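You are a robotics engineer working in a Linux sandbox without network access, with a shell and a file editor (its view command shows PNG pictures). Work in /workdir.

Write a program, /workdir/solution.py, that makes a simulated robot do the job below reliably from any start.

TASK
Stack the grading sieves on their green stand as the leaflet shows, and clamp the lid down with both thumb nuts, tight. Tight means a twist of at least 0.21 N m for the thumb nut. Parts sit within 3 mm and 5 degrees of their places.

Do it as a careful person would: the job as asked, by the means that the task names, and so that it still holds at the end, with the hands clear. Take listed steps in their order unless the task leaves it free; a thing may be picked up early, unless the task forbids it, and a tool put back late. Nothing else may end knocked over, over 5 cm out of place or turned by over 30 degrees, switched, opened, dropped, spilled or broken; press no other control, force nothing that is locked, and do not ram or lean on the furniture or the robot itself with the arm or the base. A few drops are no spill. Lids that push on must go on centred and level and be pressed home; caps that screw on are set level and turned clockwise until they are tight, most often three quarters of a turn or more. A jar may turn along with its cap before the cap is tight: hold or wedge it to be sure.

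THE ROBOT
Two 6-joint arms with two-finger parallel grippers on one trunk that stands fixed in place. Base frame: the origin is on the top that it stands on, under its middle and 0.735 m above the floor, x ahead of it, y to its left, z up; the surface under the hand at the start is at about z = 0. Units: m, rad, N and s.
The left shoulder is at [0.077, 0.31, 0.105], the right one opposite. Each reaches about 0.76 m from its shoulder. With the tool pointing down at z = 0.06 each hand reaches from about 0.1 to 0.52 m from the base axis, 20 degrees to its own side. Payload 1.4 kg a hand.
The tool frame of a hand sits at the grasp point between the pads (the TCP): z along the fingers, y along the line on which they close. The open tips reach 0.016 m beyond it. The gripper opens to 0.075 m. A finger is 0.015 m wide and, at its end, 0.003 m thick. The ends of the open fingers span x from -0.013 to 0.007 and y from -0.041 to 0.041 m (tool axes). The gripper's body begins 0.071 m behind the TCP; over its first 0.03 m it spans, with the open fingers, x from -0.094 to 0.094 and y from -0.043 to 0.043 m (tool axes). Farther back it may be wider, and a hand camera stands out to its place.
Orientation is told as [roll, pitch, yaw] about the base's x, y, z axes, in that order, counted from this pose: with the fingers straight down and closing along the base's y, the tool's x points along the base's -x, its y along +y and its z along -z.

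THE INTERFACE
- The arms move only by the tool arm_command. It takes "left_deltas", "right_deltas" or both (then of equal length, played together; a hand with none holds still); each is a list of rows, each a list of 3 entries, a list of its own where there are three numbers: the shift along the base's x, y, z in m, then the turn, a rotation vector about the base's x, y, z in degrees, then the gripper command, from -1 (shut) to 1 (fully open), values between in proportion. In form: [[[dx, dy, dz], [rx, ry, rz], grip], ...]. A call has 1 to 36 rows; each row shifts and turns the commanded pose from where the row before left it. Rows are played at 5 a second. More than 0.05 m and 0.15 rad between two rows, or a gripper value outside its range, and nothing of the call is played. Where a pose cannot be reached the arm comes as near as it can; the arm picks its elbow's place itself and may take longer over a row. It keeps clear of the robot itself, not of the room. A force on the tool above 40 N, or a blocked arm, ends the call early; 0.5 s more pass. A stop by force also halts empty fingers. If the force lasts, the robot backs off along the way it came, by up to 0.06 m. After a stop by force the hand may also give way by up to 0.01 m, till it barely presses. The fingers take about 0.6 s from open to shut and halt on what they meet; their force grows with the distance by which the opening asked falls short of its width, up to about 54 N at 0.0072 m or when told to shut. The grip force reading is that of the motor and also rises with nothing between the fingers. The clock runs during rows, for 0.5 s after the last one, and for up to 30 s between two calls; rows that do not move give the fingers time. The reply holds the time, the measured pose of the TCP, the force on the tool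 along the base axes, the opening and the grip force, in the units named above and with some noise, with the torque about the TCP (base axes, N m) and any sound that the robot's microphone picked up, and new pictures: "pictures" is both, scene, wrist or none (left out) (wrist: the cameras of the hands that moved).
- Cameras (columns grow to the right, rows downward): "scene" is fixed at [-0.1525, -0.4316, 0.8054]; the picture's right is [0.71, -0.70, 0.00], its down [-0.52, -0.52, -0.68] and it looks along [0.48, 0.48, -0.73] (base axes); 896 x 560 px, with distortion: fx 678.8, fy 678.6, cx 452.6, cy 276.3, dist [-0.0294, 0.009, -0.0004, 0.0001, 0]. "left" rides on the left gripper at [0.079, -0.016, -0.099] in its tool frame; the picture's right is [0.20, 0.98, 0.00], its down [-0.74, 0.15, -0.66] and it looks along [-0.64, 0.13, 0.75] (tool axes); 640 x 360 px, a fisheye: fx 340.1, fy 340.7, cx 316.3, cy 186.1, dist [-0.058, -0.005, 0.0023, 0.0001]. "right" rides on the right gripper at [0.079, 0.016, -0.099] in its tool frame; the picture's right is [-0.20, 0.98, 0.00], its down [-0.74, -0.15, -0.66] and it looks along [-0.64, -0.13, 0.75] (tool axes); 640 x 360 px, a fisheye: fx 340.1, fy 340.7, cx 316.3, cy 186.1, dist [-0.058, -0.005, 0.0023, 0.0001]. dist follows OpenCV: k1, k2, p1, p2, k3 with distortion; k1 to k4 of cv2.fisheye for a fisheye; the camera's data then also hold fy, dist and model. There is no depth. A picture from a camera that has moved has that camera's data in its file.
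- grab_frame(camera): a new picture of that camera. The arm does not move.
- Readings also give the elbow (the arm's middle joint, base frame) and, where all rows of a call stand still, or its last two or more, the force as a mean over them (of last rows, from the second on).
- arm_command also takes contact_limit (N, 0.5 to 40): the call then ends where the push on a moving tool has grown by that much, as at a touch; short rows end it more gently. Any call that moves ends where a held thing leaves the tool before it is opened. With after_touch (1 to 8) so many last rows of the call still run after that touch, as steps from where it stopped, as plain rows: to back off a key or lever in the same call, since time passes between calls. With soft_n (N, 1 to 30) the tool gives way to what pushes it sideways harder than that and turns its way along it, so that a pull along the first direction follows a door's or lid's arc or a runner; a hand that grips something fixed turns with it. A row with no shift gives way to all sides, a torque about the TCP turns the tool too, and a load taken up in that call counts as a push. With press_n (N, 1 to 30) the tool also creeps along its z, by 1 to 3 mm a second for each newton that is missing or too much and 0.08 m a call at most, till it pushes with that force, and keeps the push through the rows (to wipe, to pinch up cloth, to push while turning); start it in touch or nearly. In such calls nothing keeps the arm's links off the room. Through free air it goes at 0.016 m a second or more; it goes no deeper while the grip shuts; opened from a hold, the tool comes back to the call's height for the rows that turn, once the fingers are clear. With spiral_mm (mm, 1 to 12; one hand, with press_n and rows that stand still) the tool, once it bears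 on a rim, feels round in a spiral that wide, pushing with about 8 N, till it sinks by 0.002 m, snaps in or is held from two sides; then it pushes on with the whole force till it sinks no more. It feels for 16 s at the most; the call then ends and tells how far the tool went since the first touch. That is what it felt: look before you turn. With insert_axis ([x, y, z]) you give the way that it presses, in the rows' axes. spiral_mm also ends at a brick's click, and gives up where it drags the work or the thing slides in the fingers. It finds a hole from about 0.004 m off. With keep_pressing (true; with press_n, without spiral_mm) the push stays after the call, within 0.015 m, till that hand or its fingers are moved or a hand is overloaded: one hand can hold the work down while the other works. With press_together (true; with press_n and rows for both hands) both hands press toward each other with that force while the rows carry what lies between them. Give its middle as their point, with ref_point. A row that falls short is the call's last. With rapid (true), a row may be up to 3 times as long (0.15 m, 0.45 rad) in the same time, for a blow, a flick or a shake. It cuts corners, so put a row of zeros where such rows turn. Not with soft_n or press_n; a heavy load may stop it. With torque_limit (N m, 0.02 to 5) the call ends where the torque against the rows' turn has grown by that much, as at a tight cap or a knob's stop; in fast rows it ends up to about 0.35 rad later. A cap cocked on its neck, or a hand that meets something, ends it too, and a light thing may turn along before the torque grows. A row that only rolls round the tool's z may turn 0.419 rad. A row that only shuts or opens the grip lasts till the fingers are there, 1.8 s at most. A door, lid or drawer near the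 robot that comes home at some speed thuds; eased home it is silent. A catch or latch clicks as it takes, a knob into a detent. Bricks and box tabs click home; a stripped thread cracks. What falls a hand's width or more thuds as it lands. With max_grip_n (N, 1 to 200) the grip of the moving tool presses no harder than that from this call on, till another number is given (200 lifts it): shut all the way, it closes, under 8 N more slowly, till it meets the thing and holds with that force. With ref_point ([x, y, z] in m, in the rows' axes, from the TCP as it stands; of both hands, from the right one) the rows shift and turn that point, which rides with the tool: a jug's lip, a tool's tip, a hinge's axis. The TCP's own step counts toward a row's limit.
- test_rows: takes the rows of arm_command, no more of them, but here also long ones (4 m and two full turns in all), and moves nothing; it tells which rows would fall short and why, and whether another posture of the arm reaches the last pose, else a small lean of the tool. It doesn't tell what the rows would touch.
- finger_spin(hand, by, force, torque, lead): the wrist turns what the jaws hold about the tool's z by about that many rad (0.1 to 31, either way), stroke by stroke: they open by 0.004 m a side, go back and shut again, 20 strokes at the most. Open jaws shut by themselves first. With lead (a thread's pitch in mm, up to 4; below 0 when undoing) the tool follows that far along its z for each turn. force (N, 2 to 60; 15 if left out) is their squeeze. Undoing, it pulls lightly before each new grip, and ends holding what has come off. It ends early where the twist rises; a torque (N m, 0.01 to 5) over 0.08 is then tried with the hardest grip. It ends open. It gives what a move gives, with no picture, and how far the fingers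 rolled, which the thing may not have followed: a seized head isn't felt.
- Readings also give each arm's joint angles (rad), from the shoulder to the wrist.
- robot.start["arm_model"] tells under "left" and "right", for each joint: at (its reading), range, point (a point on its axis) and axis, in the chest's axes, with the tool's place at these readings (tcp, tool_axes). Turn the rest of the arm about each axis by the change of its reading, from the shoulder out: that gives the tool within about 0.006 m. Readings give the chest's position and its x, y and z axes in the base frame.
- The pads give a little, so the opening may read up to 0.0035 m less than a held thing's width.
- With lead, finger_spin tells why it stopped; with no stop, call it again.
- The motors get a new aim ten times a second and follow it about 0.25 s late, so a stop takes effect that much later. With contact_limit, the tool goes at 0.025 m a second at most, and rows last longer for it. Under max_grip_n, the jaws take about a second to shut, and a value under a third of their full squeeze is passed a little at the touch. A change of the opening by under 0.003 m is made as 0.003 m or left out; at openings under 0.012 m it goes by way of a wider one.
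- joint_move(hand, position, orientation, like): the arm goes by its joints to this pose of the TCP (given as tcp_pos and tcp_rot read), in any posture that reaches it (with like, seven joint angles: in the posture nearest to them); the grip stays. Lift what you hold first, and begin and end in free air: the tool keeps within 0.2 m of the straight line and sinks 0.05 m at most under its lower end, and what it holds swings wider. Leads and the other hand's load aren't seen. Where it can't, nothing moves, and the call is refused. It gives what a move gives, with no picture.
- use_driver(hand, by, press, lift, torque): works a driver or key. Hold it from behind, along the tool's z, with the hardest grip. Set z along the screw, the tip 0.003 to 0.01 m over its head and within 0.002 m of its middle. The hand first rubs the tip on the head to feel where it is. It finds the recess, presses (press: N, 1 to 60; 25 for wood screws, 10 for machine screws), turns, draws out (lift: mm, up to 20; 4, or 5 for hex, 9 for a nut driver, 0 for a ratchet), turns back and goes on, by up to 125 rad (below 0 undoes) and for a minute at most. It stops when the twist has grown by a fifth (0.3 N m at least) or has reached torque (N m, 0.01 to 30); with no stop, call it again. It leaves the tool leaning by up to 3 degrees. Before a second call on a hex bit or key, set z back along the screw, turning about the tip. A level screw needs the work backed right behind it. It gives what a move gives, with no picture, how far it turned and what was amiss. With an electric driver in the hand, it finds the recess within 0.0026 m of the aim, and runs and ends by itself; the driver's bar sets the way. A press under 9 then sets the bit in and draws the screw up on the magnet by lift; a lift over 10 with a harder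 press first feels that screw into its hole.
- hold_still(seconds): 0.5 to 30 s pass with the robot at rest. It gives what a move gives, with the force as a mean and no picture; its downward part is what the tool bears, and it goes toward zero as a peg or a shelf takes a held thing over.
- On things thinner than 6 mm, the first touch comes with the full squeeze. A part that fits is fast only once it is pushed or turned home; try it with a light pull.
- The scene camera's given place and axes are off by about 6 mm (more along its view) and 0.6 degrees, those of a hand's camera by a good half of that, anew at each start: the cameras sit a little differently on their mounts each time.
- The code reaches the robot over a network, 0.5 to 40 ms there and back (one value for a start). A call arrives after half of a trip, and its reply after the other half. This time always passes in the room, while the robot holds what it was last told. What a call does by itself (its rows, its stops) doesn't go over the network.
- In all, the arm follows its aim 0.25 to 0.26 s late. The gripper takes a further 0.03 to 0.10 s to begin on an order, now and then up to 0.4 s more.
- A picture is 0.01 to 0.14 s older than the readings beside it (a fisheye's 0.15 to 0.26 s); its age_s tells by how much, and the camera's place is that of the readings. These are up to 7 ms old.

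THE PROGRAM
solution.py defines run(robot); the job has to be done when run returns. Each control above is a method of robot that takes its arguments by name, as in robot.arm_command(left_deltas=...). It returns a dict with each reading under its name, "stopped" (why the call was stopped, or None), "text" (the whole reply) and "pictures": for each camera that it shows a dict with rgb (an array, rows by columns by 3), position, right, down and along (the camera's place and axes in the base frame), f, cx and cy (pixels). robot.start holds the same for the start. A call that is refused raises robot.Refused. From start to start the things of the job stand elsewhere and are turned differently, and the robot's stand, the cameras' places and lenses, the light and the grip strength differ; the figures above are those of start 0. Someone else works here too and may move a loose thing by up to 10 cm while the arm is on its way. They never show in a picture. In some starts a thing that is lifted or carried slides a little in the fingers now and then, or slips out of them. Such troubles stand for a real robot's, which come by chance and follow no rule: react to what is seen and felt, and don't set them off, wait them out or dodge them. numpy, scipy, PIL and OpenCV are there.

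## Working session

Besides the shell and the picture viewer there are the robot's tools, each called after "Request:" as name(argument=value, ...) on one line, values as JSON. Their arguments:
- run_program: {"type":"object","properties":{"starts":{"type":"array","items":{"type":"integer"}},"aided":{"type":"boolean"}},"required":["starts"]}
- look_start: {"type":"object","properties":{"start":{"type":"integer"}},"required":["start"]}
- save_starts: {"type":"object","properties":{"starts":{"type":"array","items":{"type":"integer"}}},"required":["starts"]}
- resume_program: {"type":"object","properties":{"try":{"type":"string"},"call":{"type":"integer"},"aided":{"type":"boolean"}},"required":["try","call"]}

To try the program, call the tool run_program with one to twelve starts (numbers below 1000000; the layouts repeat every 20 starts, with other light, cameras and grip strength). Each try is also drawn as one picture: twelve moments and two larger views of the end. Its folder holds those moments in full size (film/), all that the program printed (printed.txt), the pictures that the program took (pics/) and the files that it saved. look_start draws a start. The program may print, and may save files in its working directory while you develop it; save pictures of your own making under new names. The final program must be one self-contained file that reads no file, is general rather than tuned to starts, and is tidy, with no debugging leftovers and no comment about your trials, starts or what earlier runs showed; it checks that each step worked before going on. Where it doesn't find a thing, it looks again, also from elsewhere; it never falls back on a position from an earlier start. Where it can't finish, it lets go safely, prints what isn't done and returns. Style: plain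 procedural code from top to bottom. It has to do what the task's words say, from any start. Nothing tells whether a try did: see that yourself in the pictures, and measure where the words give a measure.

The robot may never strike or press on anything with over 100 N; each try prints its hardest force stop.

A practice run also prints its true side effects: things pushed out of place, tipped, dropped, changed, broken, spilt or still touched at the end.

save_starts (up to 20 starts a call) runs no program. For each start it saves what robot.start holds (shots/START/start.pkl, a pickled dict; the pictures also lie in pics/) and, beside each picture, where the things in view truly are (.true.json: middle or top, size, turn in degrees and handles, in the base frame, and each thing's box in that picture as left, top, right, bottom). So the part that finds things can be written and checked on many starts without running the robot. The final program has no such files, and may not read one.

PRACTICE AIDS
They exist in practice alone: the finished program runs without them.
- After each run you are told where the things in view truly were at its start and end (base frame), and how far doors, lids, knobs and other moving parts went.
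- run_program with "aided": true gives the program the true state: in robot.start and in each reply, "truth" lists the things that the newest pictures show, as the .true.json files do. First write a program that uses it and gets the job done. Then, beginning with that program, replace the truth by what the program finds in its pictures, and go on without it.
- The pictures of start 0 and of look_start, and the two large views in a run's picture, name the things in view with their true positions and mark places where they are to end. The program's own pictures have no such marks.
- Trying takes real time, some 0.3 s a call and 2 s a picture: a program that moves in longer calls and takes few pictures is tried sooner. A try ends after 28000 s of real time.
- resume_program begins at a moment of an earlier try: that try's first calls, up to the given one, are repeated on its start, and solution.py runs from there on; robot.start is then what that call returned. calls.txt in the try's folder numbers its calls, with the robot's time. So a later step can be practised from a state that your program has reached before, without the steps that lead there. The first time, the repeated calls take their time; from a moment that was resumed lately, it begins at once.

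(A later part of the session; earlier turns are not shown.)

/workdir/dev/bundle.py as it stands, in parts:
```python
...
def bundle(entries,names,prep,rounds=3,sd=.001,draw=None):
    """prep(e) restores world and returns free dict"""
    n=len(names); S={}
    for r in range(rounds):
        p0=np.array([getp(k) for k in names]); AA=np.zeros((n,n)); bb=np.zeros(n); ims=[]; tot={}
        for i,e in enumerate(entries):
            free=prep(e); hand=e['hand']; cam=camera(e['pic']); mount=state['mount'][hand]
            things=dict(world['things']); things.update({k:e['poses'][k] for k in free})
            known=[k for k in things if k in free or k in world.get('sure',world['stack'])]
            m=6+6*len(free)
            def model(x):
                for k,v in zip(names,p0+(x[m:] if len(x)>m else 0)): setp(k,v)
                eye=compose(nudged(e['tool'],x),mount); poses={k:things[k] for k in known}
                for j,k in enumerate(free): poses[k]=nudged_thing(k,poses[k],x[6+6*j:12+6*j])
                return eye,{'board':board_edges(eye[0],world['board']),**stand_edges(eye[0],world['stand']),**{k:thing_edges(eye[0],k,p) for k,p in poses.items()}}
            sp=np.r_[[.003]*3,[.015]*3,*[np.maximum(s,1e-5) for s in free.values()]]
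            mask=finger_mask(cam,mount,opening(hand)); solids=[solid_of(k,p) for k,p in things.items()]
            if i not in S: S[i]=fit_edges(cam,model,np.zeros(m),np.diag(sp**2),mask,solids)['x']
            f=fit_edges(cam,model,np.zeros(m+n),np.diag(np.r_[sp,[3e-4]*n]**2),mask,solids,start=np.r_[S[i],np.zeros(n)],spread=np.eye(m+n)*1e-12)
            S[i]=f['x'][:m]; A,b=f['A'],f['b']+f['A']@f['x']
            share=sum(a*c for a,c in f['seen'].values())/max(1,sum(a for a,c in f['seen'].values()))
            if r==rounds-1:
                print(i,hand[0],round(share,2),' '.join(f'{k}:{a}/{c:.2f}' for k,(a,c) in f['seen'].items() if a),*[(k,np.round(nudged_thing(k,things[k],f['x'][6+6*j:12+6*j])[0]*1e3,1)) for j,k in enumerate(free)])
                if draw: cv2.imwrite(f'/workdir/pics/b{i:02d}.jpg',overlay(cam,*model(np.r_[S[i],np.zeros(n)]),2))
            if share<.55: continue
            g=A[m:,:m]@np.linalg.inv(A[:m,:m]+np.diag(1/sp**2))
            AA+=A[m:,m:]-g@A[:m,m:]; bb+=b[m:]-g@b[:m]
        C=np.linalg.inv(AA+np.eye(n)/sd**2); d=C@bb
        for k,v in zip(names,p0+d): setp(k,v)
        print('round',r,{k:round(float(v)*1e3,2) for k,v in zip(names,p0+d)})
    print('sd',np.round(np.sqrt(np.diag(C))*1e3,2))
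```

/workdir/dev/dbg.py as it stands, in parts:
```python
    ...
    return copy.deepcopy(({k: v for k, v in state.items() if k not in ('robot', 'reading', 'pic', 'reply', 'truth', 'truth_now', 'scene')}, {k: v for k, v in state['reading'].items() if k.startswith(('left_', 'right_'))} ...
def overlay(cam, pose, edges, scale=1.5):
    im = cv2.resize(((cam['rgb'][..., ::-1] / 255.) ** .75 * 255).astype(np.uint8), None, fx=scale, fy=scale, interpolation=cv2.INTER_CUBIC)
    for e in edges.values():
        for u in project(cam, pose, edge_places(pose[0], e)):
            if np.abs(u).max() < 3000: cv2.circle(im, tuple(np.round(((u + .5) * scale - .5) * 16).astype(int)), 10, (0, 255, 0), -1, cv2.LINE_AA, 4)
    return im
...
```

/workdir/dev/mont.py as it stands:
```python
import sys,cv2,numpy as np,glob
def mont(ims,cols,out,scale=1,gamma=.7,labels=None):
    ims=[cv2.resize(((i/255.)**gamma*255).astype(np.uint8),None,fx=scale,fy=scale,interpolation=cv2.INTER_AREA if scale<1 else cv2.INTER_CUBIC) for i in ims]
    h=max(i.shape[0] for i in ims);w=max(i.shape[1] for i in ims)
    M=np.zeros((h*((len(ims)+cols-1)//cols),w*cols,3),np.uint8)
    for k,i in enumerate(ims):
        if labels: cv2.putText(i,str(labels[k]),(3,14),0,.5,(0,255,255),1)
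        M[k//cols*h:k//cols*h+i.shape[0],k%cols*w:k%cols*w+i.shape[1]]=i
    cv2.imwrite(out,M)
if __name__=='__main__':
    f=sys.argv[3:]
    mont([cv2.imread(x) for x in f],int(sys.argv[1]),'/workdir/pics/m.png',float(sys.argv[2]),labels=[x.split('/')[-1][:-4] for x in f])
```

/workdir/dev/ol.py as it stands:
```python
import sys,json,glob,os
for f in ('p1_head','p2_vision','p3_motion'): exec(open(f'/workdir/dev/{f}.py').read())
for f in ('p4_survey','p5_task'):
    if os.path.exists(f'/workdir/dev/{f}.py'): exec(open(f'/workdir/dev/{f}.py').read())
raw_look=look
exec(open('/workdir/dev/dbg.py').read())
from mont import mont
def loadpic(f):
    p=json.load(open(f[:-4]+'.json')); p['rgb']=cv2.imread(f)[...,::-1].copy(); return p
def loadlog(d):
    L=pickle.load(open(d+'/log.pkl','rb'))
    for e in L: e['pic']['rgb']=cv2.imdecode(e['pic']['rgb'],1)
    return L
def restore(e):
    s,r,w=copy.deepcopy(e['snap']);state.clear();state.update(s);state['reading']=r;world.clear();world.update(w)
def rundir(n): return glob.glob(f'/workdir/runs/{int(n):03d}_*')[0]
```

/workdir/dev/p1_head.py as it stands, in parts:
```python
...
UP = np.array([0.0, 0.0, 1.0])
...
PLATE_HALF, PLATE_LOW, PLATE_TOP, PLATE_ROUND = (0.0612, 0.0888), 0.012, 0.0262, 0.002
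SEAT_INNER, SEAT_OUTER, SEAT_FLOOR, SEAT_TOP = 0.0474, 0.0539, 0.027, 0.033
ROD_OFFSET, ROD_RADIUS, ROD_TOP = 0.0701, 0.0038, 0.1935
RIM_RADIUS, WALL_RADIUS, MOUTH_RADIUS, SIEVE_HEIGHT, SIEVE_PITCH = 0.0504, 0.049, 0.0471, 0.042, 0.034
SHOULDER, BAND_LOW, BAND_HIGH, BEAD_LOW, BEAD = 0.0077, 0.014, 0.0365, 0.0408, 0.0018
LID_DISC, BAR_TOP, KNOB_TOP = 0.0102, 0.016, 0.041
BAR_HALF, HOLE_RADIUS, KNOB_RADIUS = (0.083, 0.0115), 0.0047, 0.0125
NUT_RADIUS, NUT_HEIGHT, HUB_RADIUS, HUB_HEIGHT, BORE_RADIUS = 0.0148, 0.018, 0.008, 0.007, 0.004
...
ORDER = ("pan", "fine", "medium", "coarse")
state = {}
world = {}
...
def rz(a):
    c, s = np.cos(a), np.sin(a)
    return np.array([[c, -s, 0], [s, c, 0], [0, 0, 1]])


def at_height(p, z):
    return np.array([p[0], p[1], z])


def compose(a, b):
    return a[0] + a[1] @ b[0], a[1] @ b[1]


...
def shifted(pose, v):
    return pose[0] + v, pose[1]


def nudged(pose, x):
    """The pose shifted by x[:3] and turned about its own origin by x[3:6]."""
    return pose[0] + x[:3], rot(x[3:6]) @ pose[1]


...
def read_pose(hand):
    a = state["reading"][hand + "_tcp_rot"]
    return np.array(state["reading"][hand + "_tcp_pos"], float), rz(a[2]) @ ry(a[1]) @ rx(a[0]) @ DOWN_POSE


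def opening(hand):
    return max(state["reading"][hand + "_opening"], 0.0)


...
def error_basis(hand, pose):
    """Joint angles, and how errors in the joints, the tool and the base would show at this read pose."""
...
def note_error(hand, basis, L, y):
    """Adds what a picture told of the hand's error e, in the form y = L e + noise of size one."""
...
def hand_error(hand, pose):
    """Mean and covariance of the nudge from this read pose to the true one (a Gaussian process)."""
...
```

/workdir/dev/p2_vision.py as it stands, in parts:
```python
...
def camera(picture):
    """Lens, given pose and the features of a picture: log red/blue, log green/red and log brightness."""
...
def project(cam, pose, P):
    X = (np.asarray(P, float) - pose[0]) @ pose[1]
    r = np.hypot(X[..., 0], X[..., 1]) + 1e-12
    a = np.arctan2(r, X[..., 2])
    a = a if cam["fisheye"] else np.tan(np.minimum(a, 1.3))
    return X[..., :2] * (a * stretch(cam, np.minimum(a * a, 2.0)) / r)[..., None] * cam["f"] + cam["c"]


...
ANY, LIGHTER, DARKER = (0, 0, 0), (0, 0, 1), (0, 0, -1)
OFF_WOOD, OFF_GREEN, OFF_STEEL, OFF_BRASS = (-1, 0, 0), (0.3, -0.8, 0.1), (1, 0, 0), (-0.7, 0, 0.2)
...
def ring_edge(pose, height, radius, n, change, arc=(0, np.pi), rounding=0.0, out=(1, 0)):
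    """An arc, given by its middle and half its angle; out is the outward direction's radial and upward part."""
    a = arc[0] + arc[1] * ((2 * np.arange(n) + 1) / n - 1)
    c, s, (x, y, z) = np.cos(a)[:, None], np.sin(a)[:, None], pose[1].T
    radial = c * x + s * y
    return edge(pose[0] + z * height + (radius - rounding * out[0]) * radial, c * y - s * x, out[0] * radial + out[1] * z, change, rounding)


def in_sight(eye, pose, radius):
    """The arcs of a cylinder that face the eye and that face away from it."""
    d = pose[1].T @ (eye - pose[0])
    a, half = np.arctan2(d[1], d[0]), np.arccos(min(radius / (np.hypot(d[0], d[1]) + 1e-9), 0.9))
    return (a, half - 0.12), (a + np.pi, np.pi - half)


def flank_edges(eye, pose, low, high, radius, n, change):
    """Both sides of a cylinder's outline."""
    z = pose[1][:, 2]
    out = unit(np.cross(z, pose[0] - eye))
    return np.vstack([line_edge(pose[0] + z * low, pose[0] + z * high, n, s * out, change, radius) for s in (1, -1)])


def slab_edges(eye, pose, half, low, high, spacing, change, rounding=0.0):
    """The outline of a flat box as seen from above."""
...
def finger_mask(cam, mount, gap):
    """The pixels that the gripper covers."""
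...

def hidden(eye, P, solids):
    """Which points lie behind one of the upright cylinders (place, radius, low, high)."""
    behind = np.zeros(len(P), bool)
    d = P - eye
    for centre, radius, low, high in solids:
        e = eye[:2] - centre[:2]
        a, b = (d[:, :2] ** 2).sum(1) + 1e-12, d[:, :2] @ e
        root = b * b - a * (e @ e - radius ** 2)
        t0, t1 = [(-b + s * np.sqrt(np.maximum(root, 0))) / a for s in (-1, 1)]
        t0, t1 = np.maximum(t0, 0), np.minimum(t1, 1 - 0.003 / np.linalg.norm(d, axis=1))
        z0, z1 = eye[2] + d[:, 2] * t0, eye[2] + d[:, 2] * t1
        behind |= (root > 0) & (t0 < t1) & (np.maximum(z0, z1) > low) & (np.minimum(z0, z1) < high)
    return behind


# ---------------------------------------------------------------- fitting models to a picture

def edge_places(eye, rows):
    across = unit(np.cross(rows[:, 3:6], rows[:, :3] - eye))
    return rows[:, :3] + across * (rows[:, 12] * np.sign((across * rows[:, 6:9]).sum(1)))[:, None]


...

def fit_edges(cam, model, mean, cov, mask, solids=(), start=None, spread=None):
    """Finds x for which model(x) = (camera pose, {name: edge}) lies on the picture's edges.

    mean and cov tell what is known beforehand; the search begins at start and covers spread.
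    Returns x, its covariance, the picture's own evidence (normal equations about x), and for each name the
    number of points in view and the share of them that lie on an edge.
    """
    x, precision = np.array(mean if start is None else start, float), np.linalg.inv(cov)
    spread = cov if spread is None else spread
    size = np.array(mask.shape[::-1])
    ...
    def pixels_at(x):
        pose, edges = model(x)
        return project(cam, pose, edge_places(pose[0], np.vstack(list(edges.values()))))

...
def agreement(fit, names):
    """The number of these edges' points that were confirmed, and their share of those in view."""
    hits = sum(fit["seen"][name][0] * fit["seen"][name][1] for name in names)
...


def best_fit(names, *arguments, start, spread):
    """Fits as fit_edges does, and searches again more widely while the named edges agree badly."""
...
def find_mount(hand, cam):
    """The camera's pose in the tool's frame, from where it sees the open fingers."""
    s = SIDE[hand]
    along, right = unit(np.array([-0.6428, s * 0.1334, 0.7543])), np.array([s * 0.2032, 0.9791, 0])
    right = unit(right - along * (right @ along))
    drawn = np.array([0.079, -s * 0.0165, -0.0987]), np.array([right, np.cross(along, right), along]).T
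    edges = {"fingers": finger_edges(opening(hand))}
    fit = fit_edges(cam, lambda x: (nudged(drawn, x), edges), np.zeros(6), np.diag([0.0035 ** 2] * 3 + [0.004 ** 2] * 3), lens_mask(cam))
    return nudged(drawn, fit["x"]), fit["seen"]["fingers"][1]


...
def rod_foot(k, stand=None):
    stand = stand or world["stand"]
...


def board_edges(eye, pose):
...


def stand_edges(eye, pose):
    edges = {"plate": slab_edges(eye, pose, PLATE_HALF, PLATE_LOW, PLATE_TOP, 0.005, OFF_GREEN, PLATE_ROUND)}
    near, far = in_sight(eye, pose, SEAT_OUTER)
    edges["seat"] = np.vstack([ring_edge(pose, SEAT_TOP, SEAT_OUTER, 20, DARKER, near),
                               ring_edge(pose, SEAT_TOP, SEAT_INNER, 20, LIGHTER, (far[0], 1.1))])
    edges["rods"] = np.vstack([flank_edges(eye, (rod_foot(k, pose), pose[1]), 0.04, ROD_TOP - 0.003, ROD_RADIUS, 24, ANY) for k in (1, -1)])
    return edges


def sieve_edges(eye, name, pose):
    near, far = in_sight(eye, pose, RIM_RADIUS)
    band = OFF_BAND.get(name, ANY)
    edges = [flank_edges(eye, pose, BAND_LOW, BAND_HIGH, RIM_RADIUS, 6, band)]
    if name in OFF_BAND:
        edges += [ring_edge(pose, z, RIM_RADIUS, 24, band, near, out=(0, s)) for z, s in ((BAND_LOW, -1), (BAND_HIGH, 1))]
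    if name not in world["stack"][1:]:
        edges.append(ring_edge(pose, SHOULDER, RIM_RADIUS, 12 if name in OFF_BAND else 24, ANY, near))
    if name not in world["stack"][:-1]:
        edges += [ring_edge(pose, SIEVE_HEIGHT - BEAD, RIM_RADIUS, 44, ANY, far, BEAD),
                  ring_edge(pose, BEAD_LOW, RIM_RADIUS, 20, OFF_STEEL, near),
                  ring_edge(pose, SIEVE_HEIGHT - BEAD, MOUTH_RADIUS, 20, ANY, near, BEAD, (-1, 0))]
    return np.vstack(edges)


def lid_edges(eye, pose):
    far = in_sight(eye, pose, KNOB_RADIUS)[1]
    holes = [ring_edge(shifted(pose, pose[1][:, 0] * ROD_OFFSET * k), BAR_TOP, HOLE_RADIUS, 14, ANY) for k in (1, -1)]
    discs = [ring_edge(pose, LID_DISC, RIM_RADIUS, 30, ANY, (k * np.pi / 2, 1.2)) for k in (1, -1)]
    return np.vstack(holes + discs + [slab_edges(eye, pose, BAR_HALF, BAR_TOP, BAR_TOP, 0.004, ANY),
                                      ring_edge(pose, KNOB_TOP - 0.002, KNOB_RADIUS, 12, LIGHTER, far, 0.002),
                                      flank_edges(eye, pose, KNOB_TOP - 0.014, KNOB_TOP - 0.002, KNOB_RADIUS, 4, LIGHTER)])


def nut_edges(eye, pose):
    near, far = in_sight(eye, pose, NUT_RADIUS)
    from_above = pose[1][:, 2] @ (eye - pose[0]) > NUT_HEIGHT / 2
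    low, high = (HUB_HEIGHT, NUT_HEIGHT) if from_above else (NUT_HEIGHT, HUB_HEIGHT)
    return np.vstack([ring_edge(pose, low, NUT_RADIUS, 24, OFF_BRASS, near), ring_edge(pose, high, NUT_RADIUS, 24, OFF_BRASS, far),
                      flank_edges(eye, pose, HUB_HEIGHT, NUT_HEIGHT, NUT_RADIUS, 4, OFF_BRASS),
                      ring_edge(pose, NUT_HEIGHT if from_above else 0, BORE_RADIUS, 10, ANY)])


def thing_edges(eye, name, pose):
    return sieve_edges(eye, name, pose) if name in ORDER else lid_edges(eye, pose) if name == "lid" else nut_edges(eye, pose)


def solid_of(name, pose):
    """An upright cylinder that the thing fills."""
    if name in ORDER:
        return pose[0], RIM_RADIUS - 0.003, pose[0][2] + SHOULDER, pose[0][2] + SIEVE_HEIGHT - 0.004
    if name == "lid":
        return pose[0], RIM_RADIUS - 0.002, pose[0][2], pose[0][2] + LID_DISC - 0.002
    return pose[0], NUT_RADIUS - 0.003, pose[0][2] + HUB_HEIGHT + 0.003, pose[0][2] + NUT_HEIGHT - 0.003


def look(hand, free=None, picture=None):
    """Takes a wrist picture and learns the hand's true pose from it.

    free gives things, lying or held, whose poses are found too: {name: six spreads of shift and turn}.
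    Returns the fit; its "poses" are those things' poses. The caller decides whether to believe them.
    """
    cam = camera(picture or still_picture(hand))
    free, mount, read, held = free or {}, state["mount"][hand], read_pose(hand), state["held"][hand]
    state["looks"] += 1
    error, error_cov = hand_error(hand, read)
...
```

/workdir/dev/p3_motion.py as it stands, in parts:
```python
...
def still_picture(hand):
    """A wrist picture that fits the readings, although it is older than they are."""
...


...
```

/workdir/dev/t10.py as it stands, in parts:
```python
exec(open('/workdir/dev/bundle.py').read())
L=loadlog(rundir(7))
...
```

View /workdir/pics/m.png

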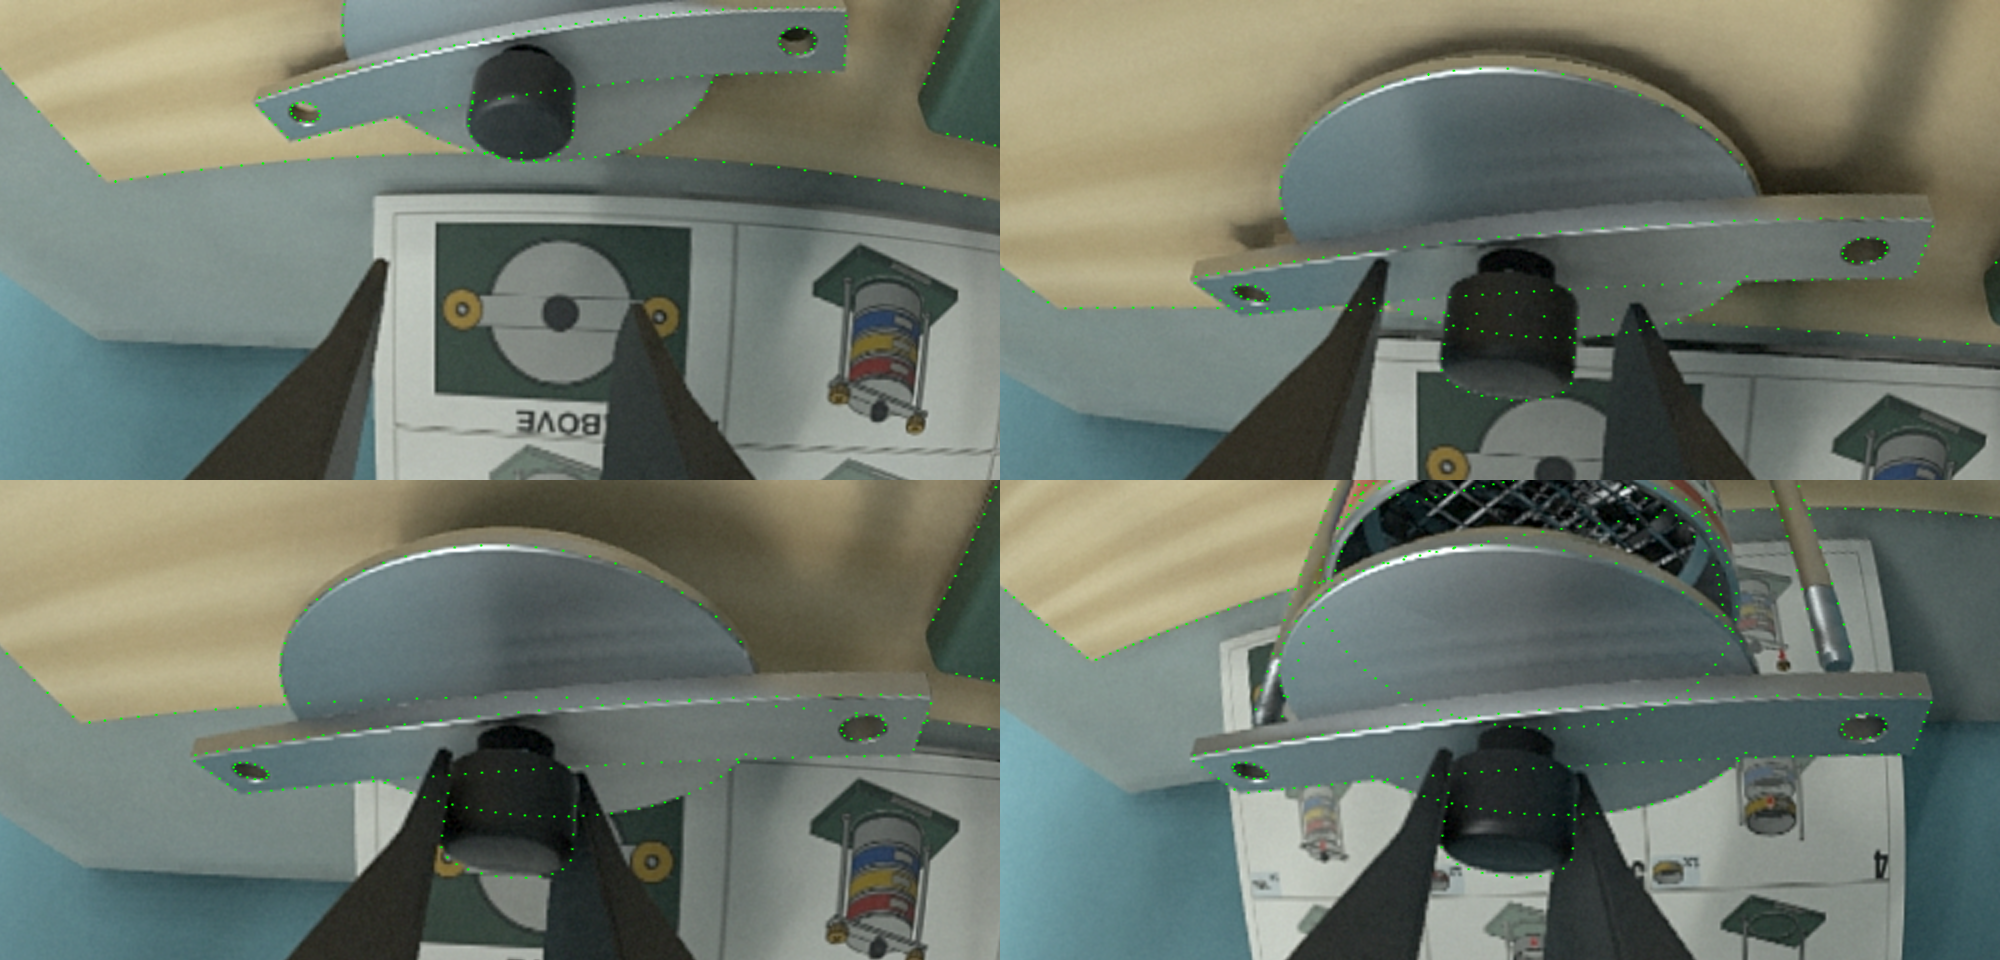

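```bash
cd /workdir/dev; cp p2_vision.py p2_old.py; python3 - <<'EOF'
s=open('p2_vision.py').read()
a=s.index('def hidden(eye, P, solids):'); b=s.index('# ---------------------------------------------------------------- fitting models')
s=s[:a]+'''def hidden(eye, P, solids):
    """Which points lie behind one of the solids: (pose, a cylinder's radius or a box's half sizes, low, high)."""
    behind = np.zeros(len(P), bool)
    end = 1 - 0.002 / np.linalg.norm(P - eye, axis=1)
    for pose, size, low, high in solids:
        e, d = (eye - pose[0]) @ pose[1], (P - eye) @ pose[1] + 1e-12
        if np.isscalar(size):
            a, b = (d[:, :2] ** 2).sum(1), d[:, :2] @ e[:2]
            root = np.sqrt(np.maximum(b * b - a * (e[:2] @ e[:2] - size ** 2), 0))
            spans = [((-b - root) / a, (-b + root) / a)]
        else:
            spans = [((-size[i] - e[i]) / d[:, i], (size[i] - e[i]) / d[:, i]) for i in (0, 1)]
        spans = np.sort(spans + [((low - e[2]) / d[:, 2], (high - e[2]) / d[:, 2])], axis=1)
        behind |= np.maximum(spans[:, 0].max(0), 0) < np.minimum(spans[:, 1].min(0), end)
    return behind


'''+s[b:]
s=s.replace('''def fit_edges(cam, model, mean, cov, mask, solids=(), start=None, spread=None):
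    """Finds x for which model(x) = (camera pose, {name: edge}) lies on the picture's edges.''','''def fit_edges(cam, model, mean, cov, mask, start=None, spread=None):
    """Finds x for which model(x) = (camera pose, {name: edge}, solids) lies on the picture's edges.''')
s=s.replace('''        pose, edges = model(x)
        return project''','''        pose, edges, _ = model(x)
        return project''').replace('''        pose, edges = model(x)
        rows =''','''        pose, edges, solids = model(x)
        rows =''')
s=s.replace('(nudged(drawn, x), edges), np.zeros(6)','(nudged(drawn, x), edges, []), np.zeros(6)')
a=s.index('def stand_edges(eye, pose):'); b=s.index('def sieve_edges(')
s=s[:a]+'''def stand_edges(eye, pose):
    edges = {"plate": slab_edges(eye, pose, PLATE_HALF, PLATE_LOW, PLATE_TOP, 0.005, OFF_GREEN, PLATE_ROUND)}
    near, far = in_sight(eye, pose, SEAT_OUTER)
    edges["seat"] = np.vstack([ring_edge(pose, SEAT_TOP, SEAT_OUTER, 20, DARKER, near),
                               ring_edge(pose, SEAT_TOP, SEAT_INNER, 20, LIGHTER, (far[0], 1.1))])
    rods = [(rod_foot(k, pose), pose[1]) for k in (1, -1)]
    edges["rods"] = np.vstack([flank_edges(eye, rod, 0.04, 0.165, ROD_RADIUS, 20, ANY) for rod in rods])
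    edges["tips"] = np.vstack([flank_edges(eye, rod, 0.165, ROD_TOP - 0.002, THREAD_RADIUS, 12, ANY) for rod in rods])
    return edges


'''+s[b:]
a=s.index('def lid_edges(eye, pose):')
s=s[:a]+'''def lid_edges(eye, pose):
    near, far = in_sight(eye, pose, RIM_RADIUS)
    holes = [ring_edge(shifted(pose, pose[1][:, 0] * ROD_OFFSET * k), BAR_TOP, HOLE_RADIUS, 14, ANY) for k in (1, -1)]
    discs = [ring_edge(pose, LID_DISC, DISC_RADIUS, 30, ANY, (k * np.pi / 2, 1.2)) for k in (1, -1)]
    bar = slab_edges(eye, pose, BAR_HALF, BAR_TOP, BAR_TOP, 0.003, ANY)
    facing = ((eye - bar[:, :3]) * bar[:, 6:9]).sum(1) > 0
    beyond = np.abs((bar[:, :3] - pose[0]) @ pose[1][:, 0]) > RIM_RADIUS
    lower = bar[beyond] - np.r_[pose[1][:, 2] * (BAR_TOP - BAR_LOW), np.zeros(10)]
    far = in_sight(eye, pose, KNOB_RADIUS)[1]
    return np.vstack(holes + discs + [bar[facing | beyond], lower[facing[beyond]],
                                      ring_edge(pose, KNOB_TOP - KNOB_ROUND, KNOB_RADIUS, 12, LIGHTER, far, KNOB_ROUND),
                                      flank_edges(eye, pose, KNOB_TOP - 0.014, KNOB_TOP - 0.002, KNOB_RADIUS, 4, LIGHTER)])


def drum_edges(eye, pose, low, high, radius, n, change):
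    """The outline of a cylinder: the arc of its lower end, that of its upper end, and its flanks."""
    arcs = in_sight(eye, pose, radius)
    level = pose[1][:, 2] @ (eye - pose[0])
    return [ring_edge(pose, low, radius, n, change, arcs[int(level < low)]), ring_edge(pose, high, radius, n, change, arcs[int(level > high)]),
            flank_edges(eye, pose, low, high, radius, n // 6, change)]


def nut_edges(eye, pose):
    from_above = pose[1][:, 2] @ (eye - pose[0]) > NUT_HEIGHT / 2
    hub = drum_edges(eye, pose, 0, HUB_HEIGHT, HUB_RADIUS, 14, OFF_BRASS)
    return np.vstack(drum_edges(eye, pose, HUB_HEIGHT, NUT_HEIGHT, NUT_RADIUS, 24, OFF_BRASS) + hub[:1]
                     + [ring_edge(pose, NUT_HEIGHT if from_above else 0, BORE_RADIUS, 10, ANY)])


def edges_of(eye, name, pose):
    if name == "stand":
        return stand_edges(eye, pose)
    if name in ORDER:
        return {name: sieve_edges(eye, name, pose)}
    return {name: {"board": board_edges, "lid": lid_edges}.get(name, nut_edges)(eye, pose)}


def solids_of(name, pose):
    """Cylinders and boxes that a thing fills."""
    if name == "board":
        return []
    if name == "stand":
        return [(pose, np.subtract(PLATE_HALF, 0.002), PLATE_LOW, PLATE_TOP - 0.002)]
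    if name in ORDER:
        return [(pose, RIM_RADIUS - 0.003, SHOULDER, SIEVE_HEIGHT - 0.004)]
    if name == "lid":
        return [(pose, RIM_RADIUS - 0.001, 0.008, LID_DISC - 0.001), (pose, np.subtract(BAR_HALF, 0.0005), BAR_LOW + 0.0005, BAR_TOP - 0.0005),
                (pose, KNOB_RADIUS - 0.001, BAR_TOP + 0.004, KNOB_TOP - 0.001)]
    return [(pose, NUT_RADIUS - 0.0006, HUB_HEIGHT + 0.0004, NUT_HEIGHT - 0.0004), (pose, HUB_RADIUS - 0.0006, 0.0004, HUB_HEIGHT)]


def nudged_thing(name, pose, x):
    """A thing's pose nudged about the height at which it is gripped."""
    height = (SIEVE_HEIGHT if name in ORDER else KNOB_TOP - 0.01 if name == "lid" else 0.012) * UP
    return compose(nudged(compose(pose, (height, np.eye(3))), x), (-height, np.eye(3)))


def look(hand, free=None, picture=None):
    """Takes a wrist picture and learns the hand's true pose from it.

    free gives things, lying or held, whose poses are found too: {name: six spreads of shift and turn}.
    Returns the fit; its "poses" are those things' poses. The caller decides whether to believe them.
    """
    cam = camera(picture or still_picture(hand))
    free, mount, read, held = free or {}, state["mount"][hand], read_pose(hand), state["held"][hand]
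    state["looks"] += 1
    error, error_cov = hand_error(hand, read)
    loose = np.ravel(list(free.values()))
    fixed = [name for name in ["board", "stand"] + world["stack"] if name not in free]

    def poses_at(x):
        tool = nudged(read, x)
        poses = {"board": world["board"], "stand": world["stand"], **world["things"]}
        if held:
            poses[held[0]] = compose(tool, held[1])
        if len(x) > 6:
            nudges = np.zeros(len(loose))
            nudges[loose > 0] = x[6:]
            poses.update({name: nudged_thing(name, poses[name], nudge) for name, nudge in zip(free, nudges.reshape(-1, 6))})
        return compose(tool, mount), poses

    def model(x):
        eye, poses = poses_at(x)
        drawn = fixed + [name for name in free if len(x) > 6 or name in ["board", "stand"] + world["stack"]]
        return (eye, {part: rows for name in drawn for part, rows in edges_of(eye[0], name, poses[name]).items()},
                [solid for name, pose in poses.items() for solid in solids_of(name, pose)])

    marks = ["board", "plate", "seat", "rods"] + world["stack"]
    mask = finger_mask(cam, mount, opening(hand))
    fit = best_fit(marks, cam, model, error, error_cov, mask, start=error, spread=2 * error_cov)
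    extra = np.diag(loose[loose > 0] ** 2)
    if free:
        rest = np.zeros(len(extra))
        start, near = (fit["x"], fit["cov"]) if agreement(fit, marks)[1] > 0.5 else (error, error_cov)
        fit = best_fit(free, cam, model, np.r_[error, rest], block_diag(error_cov, extra), mask,
                       start=np.r_[start, rest], spread=block_diag(near, extra))
    fit["eye"], fit["poses"] = poses_at(fit["x"])
    fit["cam"], fit["tool"], fit["model"] = cam, nudged(read, fit["x"]), model
    hits, share = agreement(fit, marks)
    fit["located"] = hits > 20 and share > 0.55
    if fit["located"]:
        A, b, extra = fit["A"], fit["b"], np.linalg.inv(extra)
        gain = A[:6, 6:] @ np.linalg.inv(A[6:, 6:] + extra)
        values, vectors = np.linalg.eigh(A[:6, :6] - gain @ A[6:, :6])
        roots = np.sqrt(np.maximum(values, 1e-3))
        L = (vectors * roots).T
        pull = b[:6] - gain @ (b[6:] - extra @ fit["x"][6:])
        note_error(hand, error_basis(hand, read), L, L @ fit["x"][:6] + vectors.T @ pull / roots)
    return fit
'''
open('p2_vision.py','w').write(s)
h=open('p1_head.py').read()
h=h.replace('ROD_OFFSET, ROD_RADIUS, ROD_TOP = 0.0701, 0.0038, 0.1935','ROD_OFFSET, ROD_RADIUS, THREAD_RADIUS, ROD_TOP = 0.0701, 0.0038, 0.0038, 0.1935')
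h=h.replace('LID_DISC, BAR_TOP, KNOB_TOP = 0.0102, 0.016, 0.041','LID_DISC, BAR_LOW, BAR_TOP, KNOB_TOP, KNOB_ROUND = 0.0102, 0.0105, 0.016, 0.041, 0.002')
h=h.replace('BAR_HALF, HOLE_RADIUS, KNOB_RADIUS = (0.083, 0.0115), 0.0047, 0.0125','DISC_RADIUS, BAR_HALF, HOLE_RADIUS, KNOB_RADIUS = 0.0504, (0.083, 0.0115), 0.0047, 0.0125')
open('p1_head.py','w').write(h)
d=open('dbg.py').read()
d=d.replace('def overlay(cam, pose, edges, scale=1.5):','def overlay(cam, pose, edges, solids=(), scale=1.5):').replace('for u in project(cam, pose, edge_places(pose[0], e)):','for u in project(cam, pose, edge_places(pose[0], e)[~hidden(pose[0], edge_places(pose[0], e), solids)]):')
open('dbg.py','w').write(d)
b=open('bundle.py').read()
b=b.replace("""return eye,{'board':board_edges(eye[0],world['board']),**stand_edges(eye[0],world['stand']),**{k:thing_edges(eye[0],k,p) for k,p in poses.items()}}""","""poses.update(board=world['board'],stand=world['stand'])
                return eye,{a:r for k,p in poses.items() for a,r in edges_of(eye[0],k,p).items()},[q for k,p in {**things,**poses}.items() for q in solids_of(k,p)]""")
b=b.replace("; solids=[solid_of(k,p) for k,p in things.items()]","").replace("mask,solids","mask").replace("things.update({k:e['poses'][k] for k in free})","things.update({k:e['poses'][k] for k in free if k not in things})").replace("np.zeros(n)]),2))","np.zeros(n)]),scale=2))")
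open('bundle.py','w').write(b)
EOF
python3 - <<'EOF'
import sys; sys.path.insert(0,'/workdir/dev')
from ol import *
for r in (8,9,13,14):
    L=loadlog(rundir(r))
    for i,e in enumerate(L):
        print(r,i,e['hand'],list(e['free'] or []),e['snap'][0]['held'][e['hand']] and 'held',[(t['name'][:5],t['centre'],t['yaw'],t['tilt'],t['foot_top_z'][0]) for t in e['truth'] or [] if 'lid' in t['name'] or ('nut' in t['name'] and t['centre'][0]<.45)])
EOF
```

```text
8 0 left ['lid'] None [('clamp', [0.441, -0.109, 0.03], -78.0, 0, 0.009), ('thumb', [0.389, 0.248, 0.018], -149.0, 0, 0.009)]
8 1 left ['lid'] None [('clamp', [0.441, -0.109, 0.03], -78.0, 0, 0.009), ('thumb', [0.389, 0.248, 0.018], -149.0, 0, 0.009)]
8 2 left ['lid'] None [('clamp', [0.441, -0.109, 0.03], -78.0, 0, 0.009), ('thumb', [0.389, 0.248, 0.018], -149.0, 0, 0.009)]
8 3 left ['lid'] held [('clamp', [0.437, -0.105, 0.068], -78.0, 2, 0.044), ('thumb', [0.389, 0.248, 0.018], -149.0, 0, 0.009)]
8 4 left ['lid'] held [('clamp', [0.32, 0.1, 0.216], -90.0, 1, 0.193), ('thumb', [0.389, 0.248, 0.018], -149.0, 0, 0.009)]
8 5 left ['lid'] held [('clamp', [0.388, 0.098, 0.213], -90.0, 2, 0.19), ('thumb', [0.389, 0.248, 0.018], -149.0, 0, 0.009)]
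8 6 left ['lid'] held [('clamp', [0.392, 0.097, 0.21], -90.0, 0, 0.189), ('thumb', [0.389, 0.248, 0.018], -149.0, 0, 0.009)]
8 7 left ['lid'] held [('clamp', [0.391, 0.095, 0.208], -89.0, 1, 0.186), ('thumb', [0.389, 0.248, 0.018], -149.0, 0, 0.009)]
8 8 left ['lid'] held [('clamp', [0.391, 0.095, 0.184], -89.0, 1, 0.162), ('thumb', [0.389, 0.248, 0.018], -149.0, 0, 0.009)]
9 0 left [] None [('clamp', [0.391, 0.095, 0.183], -89.0, 0, 0.163), ('thumb', [0.389, 0.248, 0.018], -149.0, 0, 0.009)]
9 1 left ['nut1'] None [('clamp', [0.391, 0.095, 0.183], -89.0, 0, 0.163), ('thumb', [0.389, 0.248, 0.018], -149.0, 0, 0.009)]
9 2 left ['nut1'] None [('clamp', [0.391, 0.095, 0.183], -89.0, 0, 0.163), ('thumb', [0.389, 0.248, 0.018], -149.0, 0, 0.009)]
9 3 left ['nut1'] None [('clamp', [0.391, 0.095, 0.183], -89.0, 0, 0.163), ('thumb', [0.389, 0.248, 0.018], -149.0, 0, 0.009)]
9 4 left ['nut1'] held [('clamp', [0.391, 0.095, 0.183], -89.0, 0, 0.163), ('thumb', [0.389, 0.248, 0.065], -149.0, 1, 0.056)]
9 5 left ['nut1'] held [('clamp', [0.391, 0.095, 0.183], -89.0, 0, 0.163), ('thumb', [0.361, 0.164, 0.223], -140.0, 1, 0.213)]
9 6 left ['nut1'] held [('clamp', [0.391, 0.095, 0.183], -89.0, 0, 0.163), ('thumb', [0.39, 0.164, 0.213], -139.0, 1, 0.204)]
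9 7 left ['nut1'] held [('clamp', [0.391, 0.095, 0.183], -89.0, 0, 0.163), ('thumb', [0.392, 0.166, 0.206], -139.0, 1, 0.197)]
9 8 left ['nut1'] held [('clamp', [0.391, 0.095, 0.183], -89.0, 0, 0.163), ('thumb', [0.392, 0.166, 0.205], -139.0, 1, 0.196)]
9 9 left ['nut1'] held [('clamp', [0.391, 0.095, 0.183], -89.0, 0, 0.163), ('thumb', [0.393, 0.166, 0.203], -139.0, 3, 0.193)]
13 0 left ['nut1'] held [('clamp', [0.391, 0.095, 0.183], -89.0, 0, 0.163), ('thumb', [0.392, 0.166, 0.204], -139.0, 2, 0.195)]
13 1 left ['nut1'] held [('clamp', [0.391, 0.095, 0.183], -89.0, 0, 0.163), ('thumb', [0.391, 0.166, 0.196], -140.0, 0, 0.187)]
13 2 left ['nut1'] held [('clamp', [0.392, 0.095, 0.184], -89.0, 0, 0.163), ('thumb', [0.392, 0.166, 0.196], 128.0, 0, 0.187)]
14 0 left ['nut1'] None [('clamp', [0.392, 0.095, 0.183], -90.0, 0, 0.163), ('thumb', [0.391, 0.166, 0.196], 128.0, 0, 0.187)]
14 1 left ['nut1'] None [('clamp', [0.392, 0.095, 0.183], -90.0, 0, 0.163), ('thumb', [0.391, 0.166, 0.196], 128.0, 0, 0.187)]
14 2 left ['nut1'] None [('clamp', [0.392, 0.095, 0.183], -90.0, 0, 0.163), ('thumb', [0.391, 0.166, 0.196], 128.0, 0, 0.187)]
14 3 left ['nut1'] None [('clamp', [0.392, 0.095, 0.183], -90.0, 0, 0.163), ('thumb', [0.391, 0.166, 0.196], 128.0, 0, 0.187)]
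14 4 left ['nut1'] None [('clamp', [0.392, 0.095, 0.183], -90.0, 0, 0.163), ('thumb', [0.391, 0.166, 0.195], -130.0, 0, 0.186)]
14 5 left ['nut1'] None [('clamp', [0.392, 0.095, 0.183], -90.0, 0, 0.163), ('thumb', [0.391, 0.166, 0.194], -21.0, 0, 0.185)]
14 6 left ['nut1'] None [('clamp', [0.392, 0.095, 0.183], -90.0, 0, 0.163), ('thumb', [0.391, 0.166, 0.193], 82.0, 0, 0.184)]
14 7 left ['nut1'] None [('clamp', [0.392, 0.095, 0.183], -90.0, 0, 0.163), ('thumb', [0.391, 0.166, 0.193], -170.0, 0, 0.184)]
14 8 left ['nut1'] None [('clamp', [0.392, 0.095, 0.183], -90.0, 0, 0.163), ('thumb', [0.391, 0.166, 0.192], -66.0, 0, 0.183)]
14 9 left ['nut1'] None [('clamp', [0.392, 0.095, 0.183], -90.0, 0, 0.163), ('thumb', [0.391, 0.166, 0.191], 41.0, 0, 0.182)]
14 10 left ['nut1'] None [('clamp', [0.392, 0.095, 0.183], -90.0, 0, 0.163), ('thumb', [0.391, 0.166, 0.19], 145.0, 0, 0.181)]
14 11 left ['nut1'] None [('clamp', [0.392, 0.095, 0.183], -90.0, 0, 0.163), ('thumb', [0.391, 0.166, 0.189], -108.0, 0, 0.18)]
14 12 left ['nut1'] None [('clamp', [0.391, 0.096, 0.186], -89.0, 4, 0.161), ('thumb', [0.391, 0.166, 0.188], -1.0, 0, 0.179)]
```

```bash
cd /workdir/dev; cat > t12.py <<'EOF'
exec(open('/workdir/dev/bundle.py').read())
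E=[]
for r in (8,9,14):
    for i,e in enumerate(loadlog(rundir(r))):
        e['id']=(r,i)
        if r==14 and i in (5,6,8,9,10,12): continue
        E.append(e)
def prep(e):
    restore(e); r,i=e['id']; free={}
    for n,k in enumerate(ORDER): world['things'][k]=(np.array([.3922,.096,.027+.034*n]),np.eye(3))
    world['sure']=set(ORDER)
    h=state['held'][e['hand']]
    if r==8 and i<3: world['things']['lid']=(np.array([.441,-.109,.009]),rz(np.radians(-78))); free['lid']=[.0004,.0004,0,0,0,.01]
    if r>8: world['things']['lid']=(np.array([.3915,.0953,.163]),rz(np.radians(-89.5))); free['lid']=[.0004,.0004,0,0,0,.01]
    if r==9 and i in (1,2,3): world['things']['nut1']=(np.array([.389,.248,.009]),np.eye(3)); free['nut1']=[.0003,.0003,0,0,0,0]
    if r==14:
        n=-1 if i<4 else 2+3*(i-4)
        world['things']['nut1']=(at_height(rod_foot(1),.18667-.000295*(n-.6)),np.eye(3)); world['sure'].add('nut1'); state['held']['left']=h=None
    if h: free[h[0]]=[.003,.003,.003,.04,.04,.04*(h[0]=='lid')]
    return free
bundle(E,['THREAD_RADIUS','ROD_RADIUS','ROD_OFFSET','LID_DISC','BAR_LOW','BAR_TOP','KNOB_TOP','KNOB_RADIUS','DISC_RADIUS','BAR_HALF[0]','BAR_HALF[1]','HOLE_RADIUS','NUT_RADIUS','NUT_HEIGHT','HUB_RADIUS','HUB_HEIGHT','BORE_RADIUS'],prep,6,draw=True)
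EOF
time python3 t12.py
```

```text
round 0 {'THREAD_RADIUS': 3.8, 'ROD_RADIUS': 3.77, 'ROD_OFFSET': 70.11, 'LID_DISC': 10.6, 'BAR_LOW': 11.07, 'BAR_TOP': 16.47, 'KNOB_TOP': 40.56, 'KNOB_RADIUS': 12.65, 'DISC_RADIUS': 50.41, 'BAR_HALF[0]': 83.05, 'BAR_HALF[1]': 11.23, 'HOLE_RADIUS': 4.73, 'NUT_RADIUS': 14.47, 'NUT_HEIGHT': 17.7, 'HUB_RADIUS': 8.04, 'HUB_HEIGHT': 6.79, 'BORE_RADIUS': 3.91}
round 1 {'THREAD_RADIUS': 3.8, 'ROD_RADIUS': 3.77, 'ROD_OFFSET': 70.12, 'LID_DISC': 10.52, 'BAR_LOW': 10.91, 'BAR_TOP': 16.56, 'KNOB_TOP': 40.4, 'KNOB_RADIUS': 12.68, 'DISC_RADIUS': 50.41, 'BAR_HALF[0]': 82.94, 'BAR_HALF[1]': 10.96, 'HOLE_RADIUS': 4.8, 'NUT_RADIUS': 14.41, 'NUT_HEIGHT': 17.7, 'HUB_RADIUS': 8.01, 'HUB_HEIGHT': 6.76, 'BORE_RADIUS': 3.87}
round 2 {'THREAD_RADIUS': 3.8, 'ROD_RADIUS': 3.77, 'ROD_OFFSET': 70.15, 'LID_DISC': 10.52, 'BAR_LOW': 10.8, 'BAR_TOP': 16.58, 'KNOB_TOP': 40.35, 'KNOB_RADIUS': 12.68, 'DISC_RADIUS': 50.36, 'BAR_HALF[0]': 82.9, 'BAR_HALF[1]': 10.81, 'HOLE_RADIUS': 4.84, 'NUT_RADIUS': 14.4, 'NUT_HEIGHT': 17.69, 'HUB_RADIUS': 8.01, 'HUB_HEIGHT': 6.75, 'BORE_RADIUS': 3.85}
round 3 {'THREAD_RADIUS': 3.79, 'ROD_RADIUS': 3.77, 'ROD_OFFSET': 70.16, 'LID_DISC': 10.53, 'BAR_LOW': 10.72, 'BAR_TOP': 16.61, 'KNOB_TOP': 40.33, 'KNOB_RADIUS': 12.67, 'DISC_RADIUS': 50.34, 'BAR_HALF[0]': 82.88, 'BAR_HALF[1]': 10.7, 'HOLE_RADIUS': 4.86, 'NUT_RADIUS': 14.4, 'NUT_HEIGHT': 17.7, 'HUB_RADIUS': 8.0, 'HUB_HEIGHT': 6.75, 'BORE_RADIUS': 3.85}
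round 4 {'THREAD_RADIUS': 3.79, 'ROD_RADIUS': 3.77, 'ROD_OFFSET': 70.15, 'LID_DISC': 10.57, 'BAR_LOW': 10.7, 'BAR_TOP': 16.68, 'KNOB_TOP': 40.33, 'KNOB_RADIUS': 12.68, 'DISC_RADIUS': 50.3, 'BAR_HALF[0]': 82.84, 'BAR_HALF[1]': 10.58, 'HOLE_RADIUS': 4.86, 'NUT_RADIUS': 14.41, 'NUT_HEIGHT': 17.66, 'HUB_RADIUS': 8.06, 'HUB_HEIGHT': 6.71, 'BORE_RADIUS': 3.87}
0 l 0.95 lid:183/0.98 pan:10/0.90 board:57/0.95 plate:26/0.96 seat:4/0.50 rods:5/0.20 ('lid', array([ 441. , -108.9,    9. ]))
1 l 0.96 lid:204/0.96 board:49/0.96 plate:27/1.00 ('lid', array([ 441. , -108.8,    9. ]))
2 l 0.95 lid:202/0.95 board:44/0.93 plate:24/1.00 ('lid', array([ 441.1, -108.9,    9. ]))
3 l 0.92 pan:6/0.83 lid:190/0.90 board:37/1.00 plate:30/0.97 seat:4/1.00 rods:4/0.75 ('lid', array([ 437.3, -103.5,   47.3]))
4 l 0.89 pan:12/0.33 fine:36/0.67 medium:32/0.78 coarse:15/0.73 lid:192/0.95 board:68/0.99 plate:26/0.88 rods:39/0.95 tips:27/0.93 ('lid', array([318.9, 100.3, 195.6]))
5 l 0.88 coarse:43/0.47 lid:191/0.96 board:67/0.93 rods:33/0.79 tips:41/0.95 ('lid', array([387. ,  98.1, 191.9]))
6 l 0.91 coarse:37/0.73 lid:191/0.97 board:66/0.92 rods:30/0.80 tips:41/0.88 ('lid', array([390.7,  96.4, 190.9]))
7 l 0.91 coarse:39/0.49 lid:189/0.97 board:64/0.95 rods:31/1.00 tips:42/0.93 ('lid', array([391. ,  95.1, 188.5]))
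8 l 0.9 medium:2/1.00 coarse:66/0.77 lid:193/0.94 board:63/0.95 rods:42/0.83 tips:31/0.94 ('lid', array([392. ,  95.7, 164. ]))
9 l 0.89 medium:10/0.20 coarse:19/0.89 lid:213/0.92 board:67/0.96 rods:35/0.83 tips:27/0.81 ('lid', array([391.6,  95.2, 163. ]))
10 l 0.86 nut1:75/1.00 pan:14/0.57 fine:30/0.90 medium:25/0.84 coarse:20/0.65 lid:4/0.50 board:53/0.96 plate:26/0.38 seat:6/0.83 rods:40/0.97 tips:1/1.00 ('lid', array([391.5,  95.3, 163. ])) ('nut1', array([389., 248.,   9.]))
11 l 0.77 nut1:77/0.92 pan:19/0.74 fine:25/0.92 medium:21/0.76 coarse:2/0.00 board:45/0.82 plate:33/0.06 seat:11/1.00 rods:28/1.00 ('lid', array([391.5,  95.3, 163. ])) ('nut1', array([389.1, 248. ,   9. ]))
12 l 0.81 nut1:78/0.90 pan:19/0.74 fine:24/0.92 medium:13/0.62 board:37/0.97 plate:36/0.28 seat:11/1.00 rods:24/1.00 ('lid', array([391.5,  95.3, 163. ])) ('nut1', array([389.1, 248. ,   9. ]))
13 l 0.84 pan:16/0.62 fine:30/0.87 medium:25/0.84 coarse:20/0.65 lid:2/1.00 nut1:55/0.98 board:46/0.96 plate:27/0.37 seat:7/0.86 rods:38/0.97 ('lid', array([391.5,  95.3, 163. ])) ('nut1', array([389.1, 248. ,  55.9]))
14 l 0.93 medium:4/0.50 coarse:6/0.83 lid:191/0.93 nut1:54/0.96 board:54/0.96 rods:19/0.84 tips:28/0.89 ('lid', array([391.4,  95.1, 163. ])) ('nut1', array([360.1, 163.5, 214.1]))
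15 l 0.94 coarse:1/1.00 lid:142/0.95 nut1:53/0.89 board:49/0.98 rods:13/0.85 tips:19/0.89 ('lid', array([391.5,  95.3, 163. ])) ('nut1', array([388.6, 164. , 204.3]))
16 l 0.94 coarse:2/1.00 lid:147/0.97 nut1:55/0.85 board:49/0.98 rods:14/0.86 tips:19/0.89 ('lid', array([391.6,  95.2, 163. ])) ('nut1', array([390.9, 165.8, 197.6]))
17 l 0.97 coarse:2/1.00 lid:149/0.99 nut1:53/0.89 board:49/0.98 rods:14/1.00 tips:19/0.95 ('lid', array([391.5,  95.3, 163. ])) ('nut1', array([391.3, 165.9, 196.4]))
18 l 0.94 coarse:2/1.00 lid:147/0.93 nut1:55/0.91 board:48/0.98 rods:14/0.86 tips:19/1.00 ('lid', array([391.5,  95.4, 163. ])) ('nut1', array([392.4, 165.4, 194.1]))
19 l 0.85 pan:7/0.43 fine:32/0.47 medium:58/0.72 coarse:45/0.73 lid:154/0.92 nut1:77/0.94 board:59/0.98 plate:11/1.00 rods:18/0.94 tips:19/0.89 ('lid', array([391.3,  95.3, 163. ]))
20 l 0.89 pan:3/0.00 fine:13/0.31 medium:43/0.74 coarse:49/0.88 lid:196/0.93 nut1:79/0.91 board:57/0.93 plate:2/1.00 rods:18/1.00 tips:21/0.95 ('lid', array([391.4,  95.2, 163. ]))
21 l 0.9 fine:4/0.00 medium:12/0.50 coarse:36/0.83 lid:201/0.93 nut1:77/0.91 board:63/0.95 rods:29/0.97 tips:23/0.96 ('lid', array([391.6,  95.3, 163. ]))
22 l 0.92 coarse:4/1.00 lid:156/0.93 nut1:77/0.91 board:51/0.96 rods:19/0.84 tips:15/0.80 ('lid', array([391.7,  95.3, 163. ]))
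23 l 0.94 coarse:3/1.00 lid:142/0.95 nut1:78/0.92 board:50/0.94 rods:16/0.94 tips:5/0.60 ('lid', array([391.6,  95.3, 163. ]))
24 l 0.93 coarse:4/1.00 lid:140/0.94 nut1:79/0.92 board:50/0.94 rods:18/0.89 tips:5/0.80 ('lid', array([391.6,  95.3, 163. ]))
25 l 0.92 coarse:5/1.00 lid:123/0.93 nut1:79/0.91 board:50/0.94 rods:19/0.84 tips:3/1.00 ('lid', array([391.7,  95.3, 163. ]))
round 5 {'THREAD_RADIUS': 3.79, 'ROD_RADIUS': 3.77, 'ROD_OFFSET': 70.13, 'LID_DISC': 10.6, 'BAR_LOW': 10.7, 'BAR_TOP': 16.8, 'KNOB_TOP': 40.37, 'KNOB_RADIUS': 12.68, 'DISC_RADIUS': 50.29, 'BAR_HALF[0]': 82.79, 'BAR_HALF[1]': 10.48, 'HOLE_RADIUS': 4.87, 'NUT_RADIUS': 14.42, 'NUT_HEIGHT': 17.63, 'HUB_RADIUS': 8.11, 'HUB_HEIGHT': 6.67, 'BORE_RADIUS': 3.86}
sd [0.04 0.03 0.05 0.09 0.09 0.08 0.09 0.04 0.06 0.09 0.04 0.04 0.05 0.07 0.09 0.09 0.08]
real	0m41.144s
user	0m45.401s
sys	0m0.252s
```

```bash
cd /workdir; python3 dev/mont.py 1 1 pics/b11.jpg pics/b19.jpg
```

```text
(no output)
```

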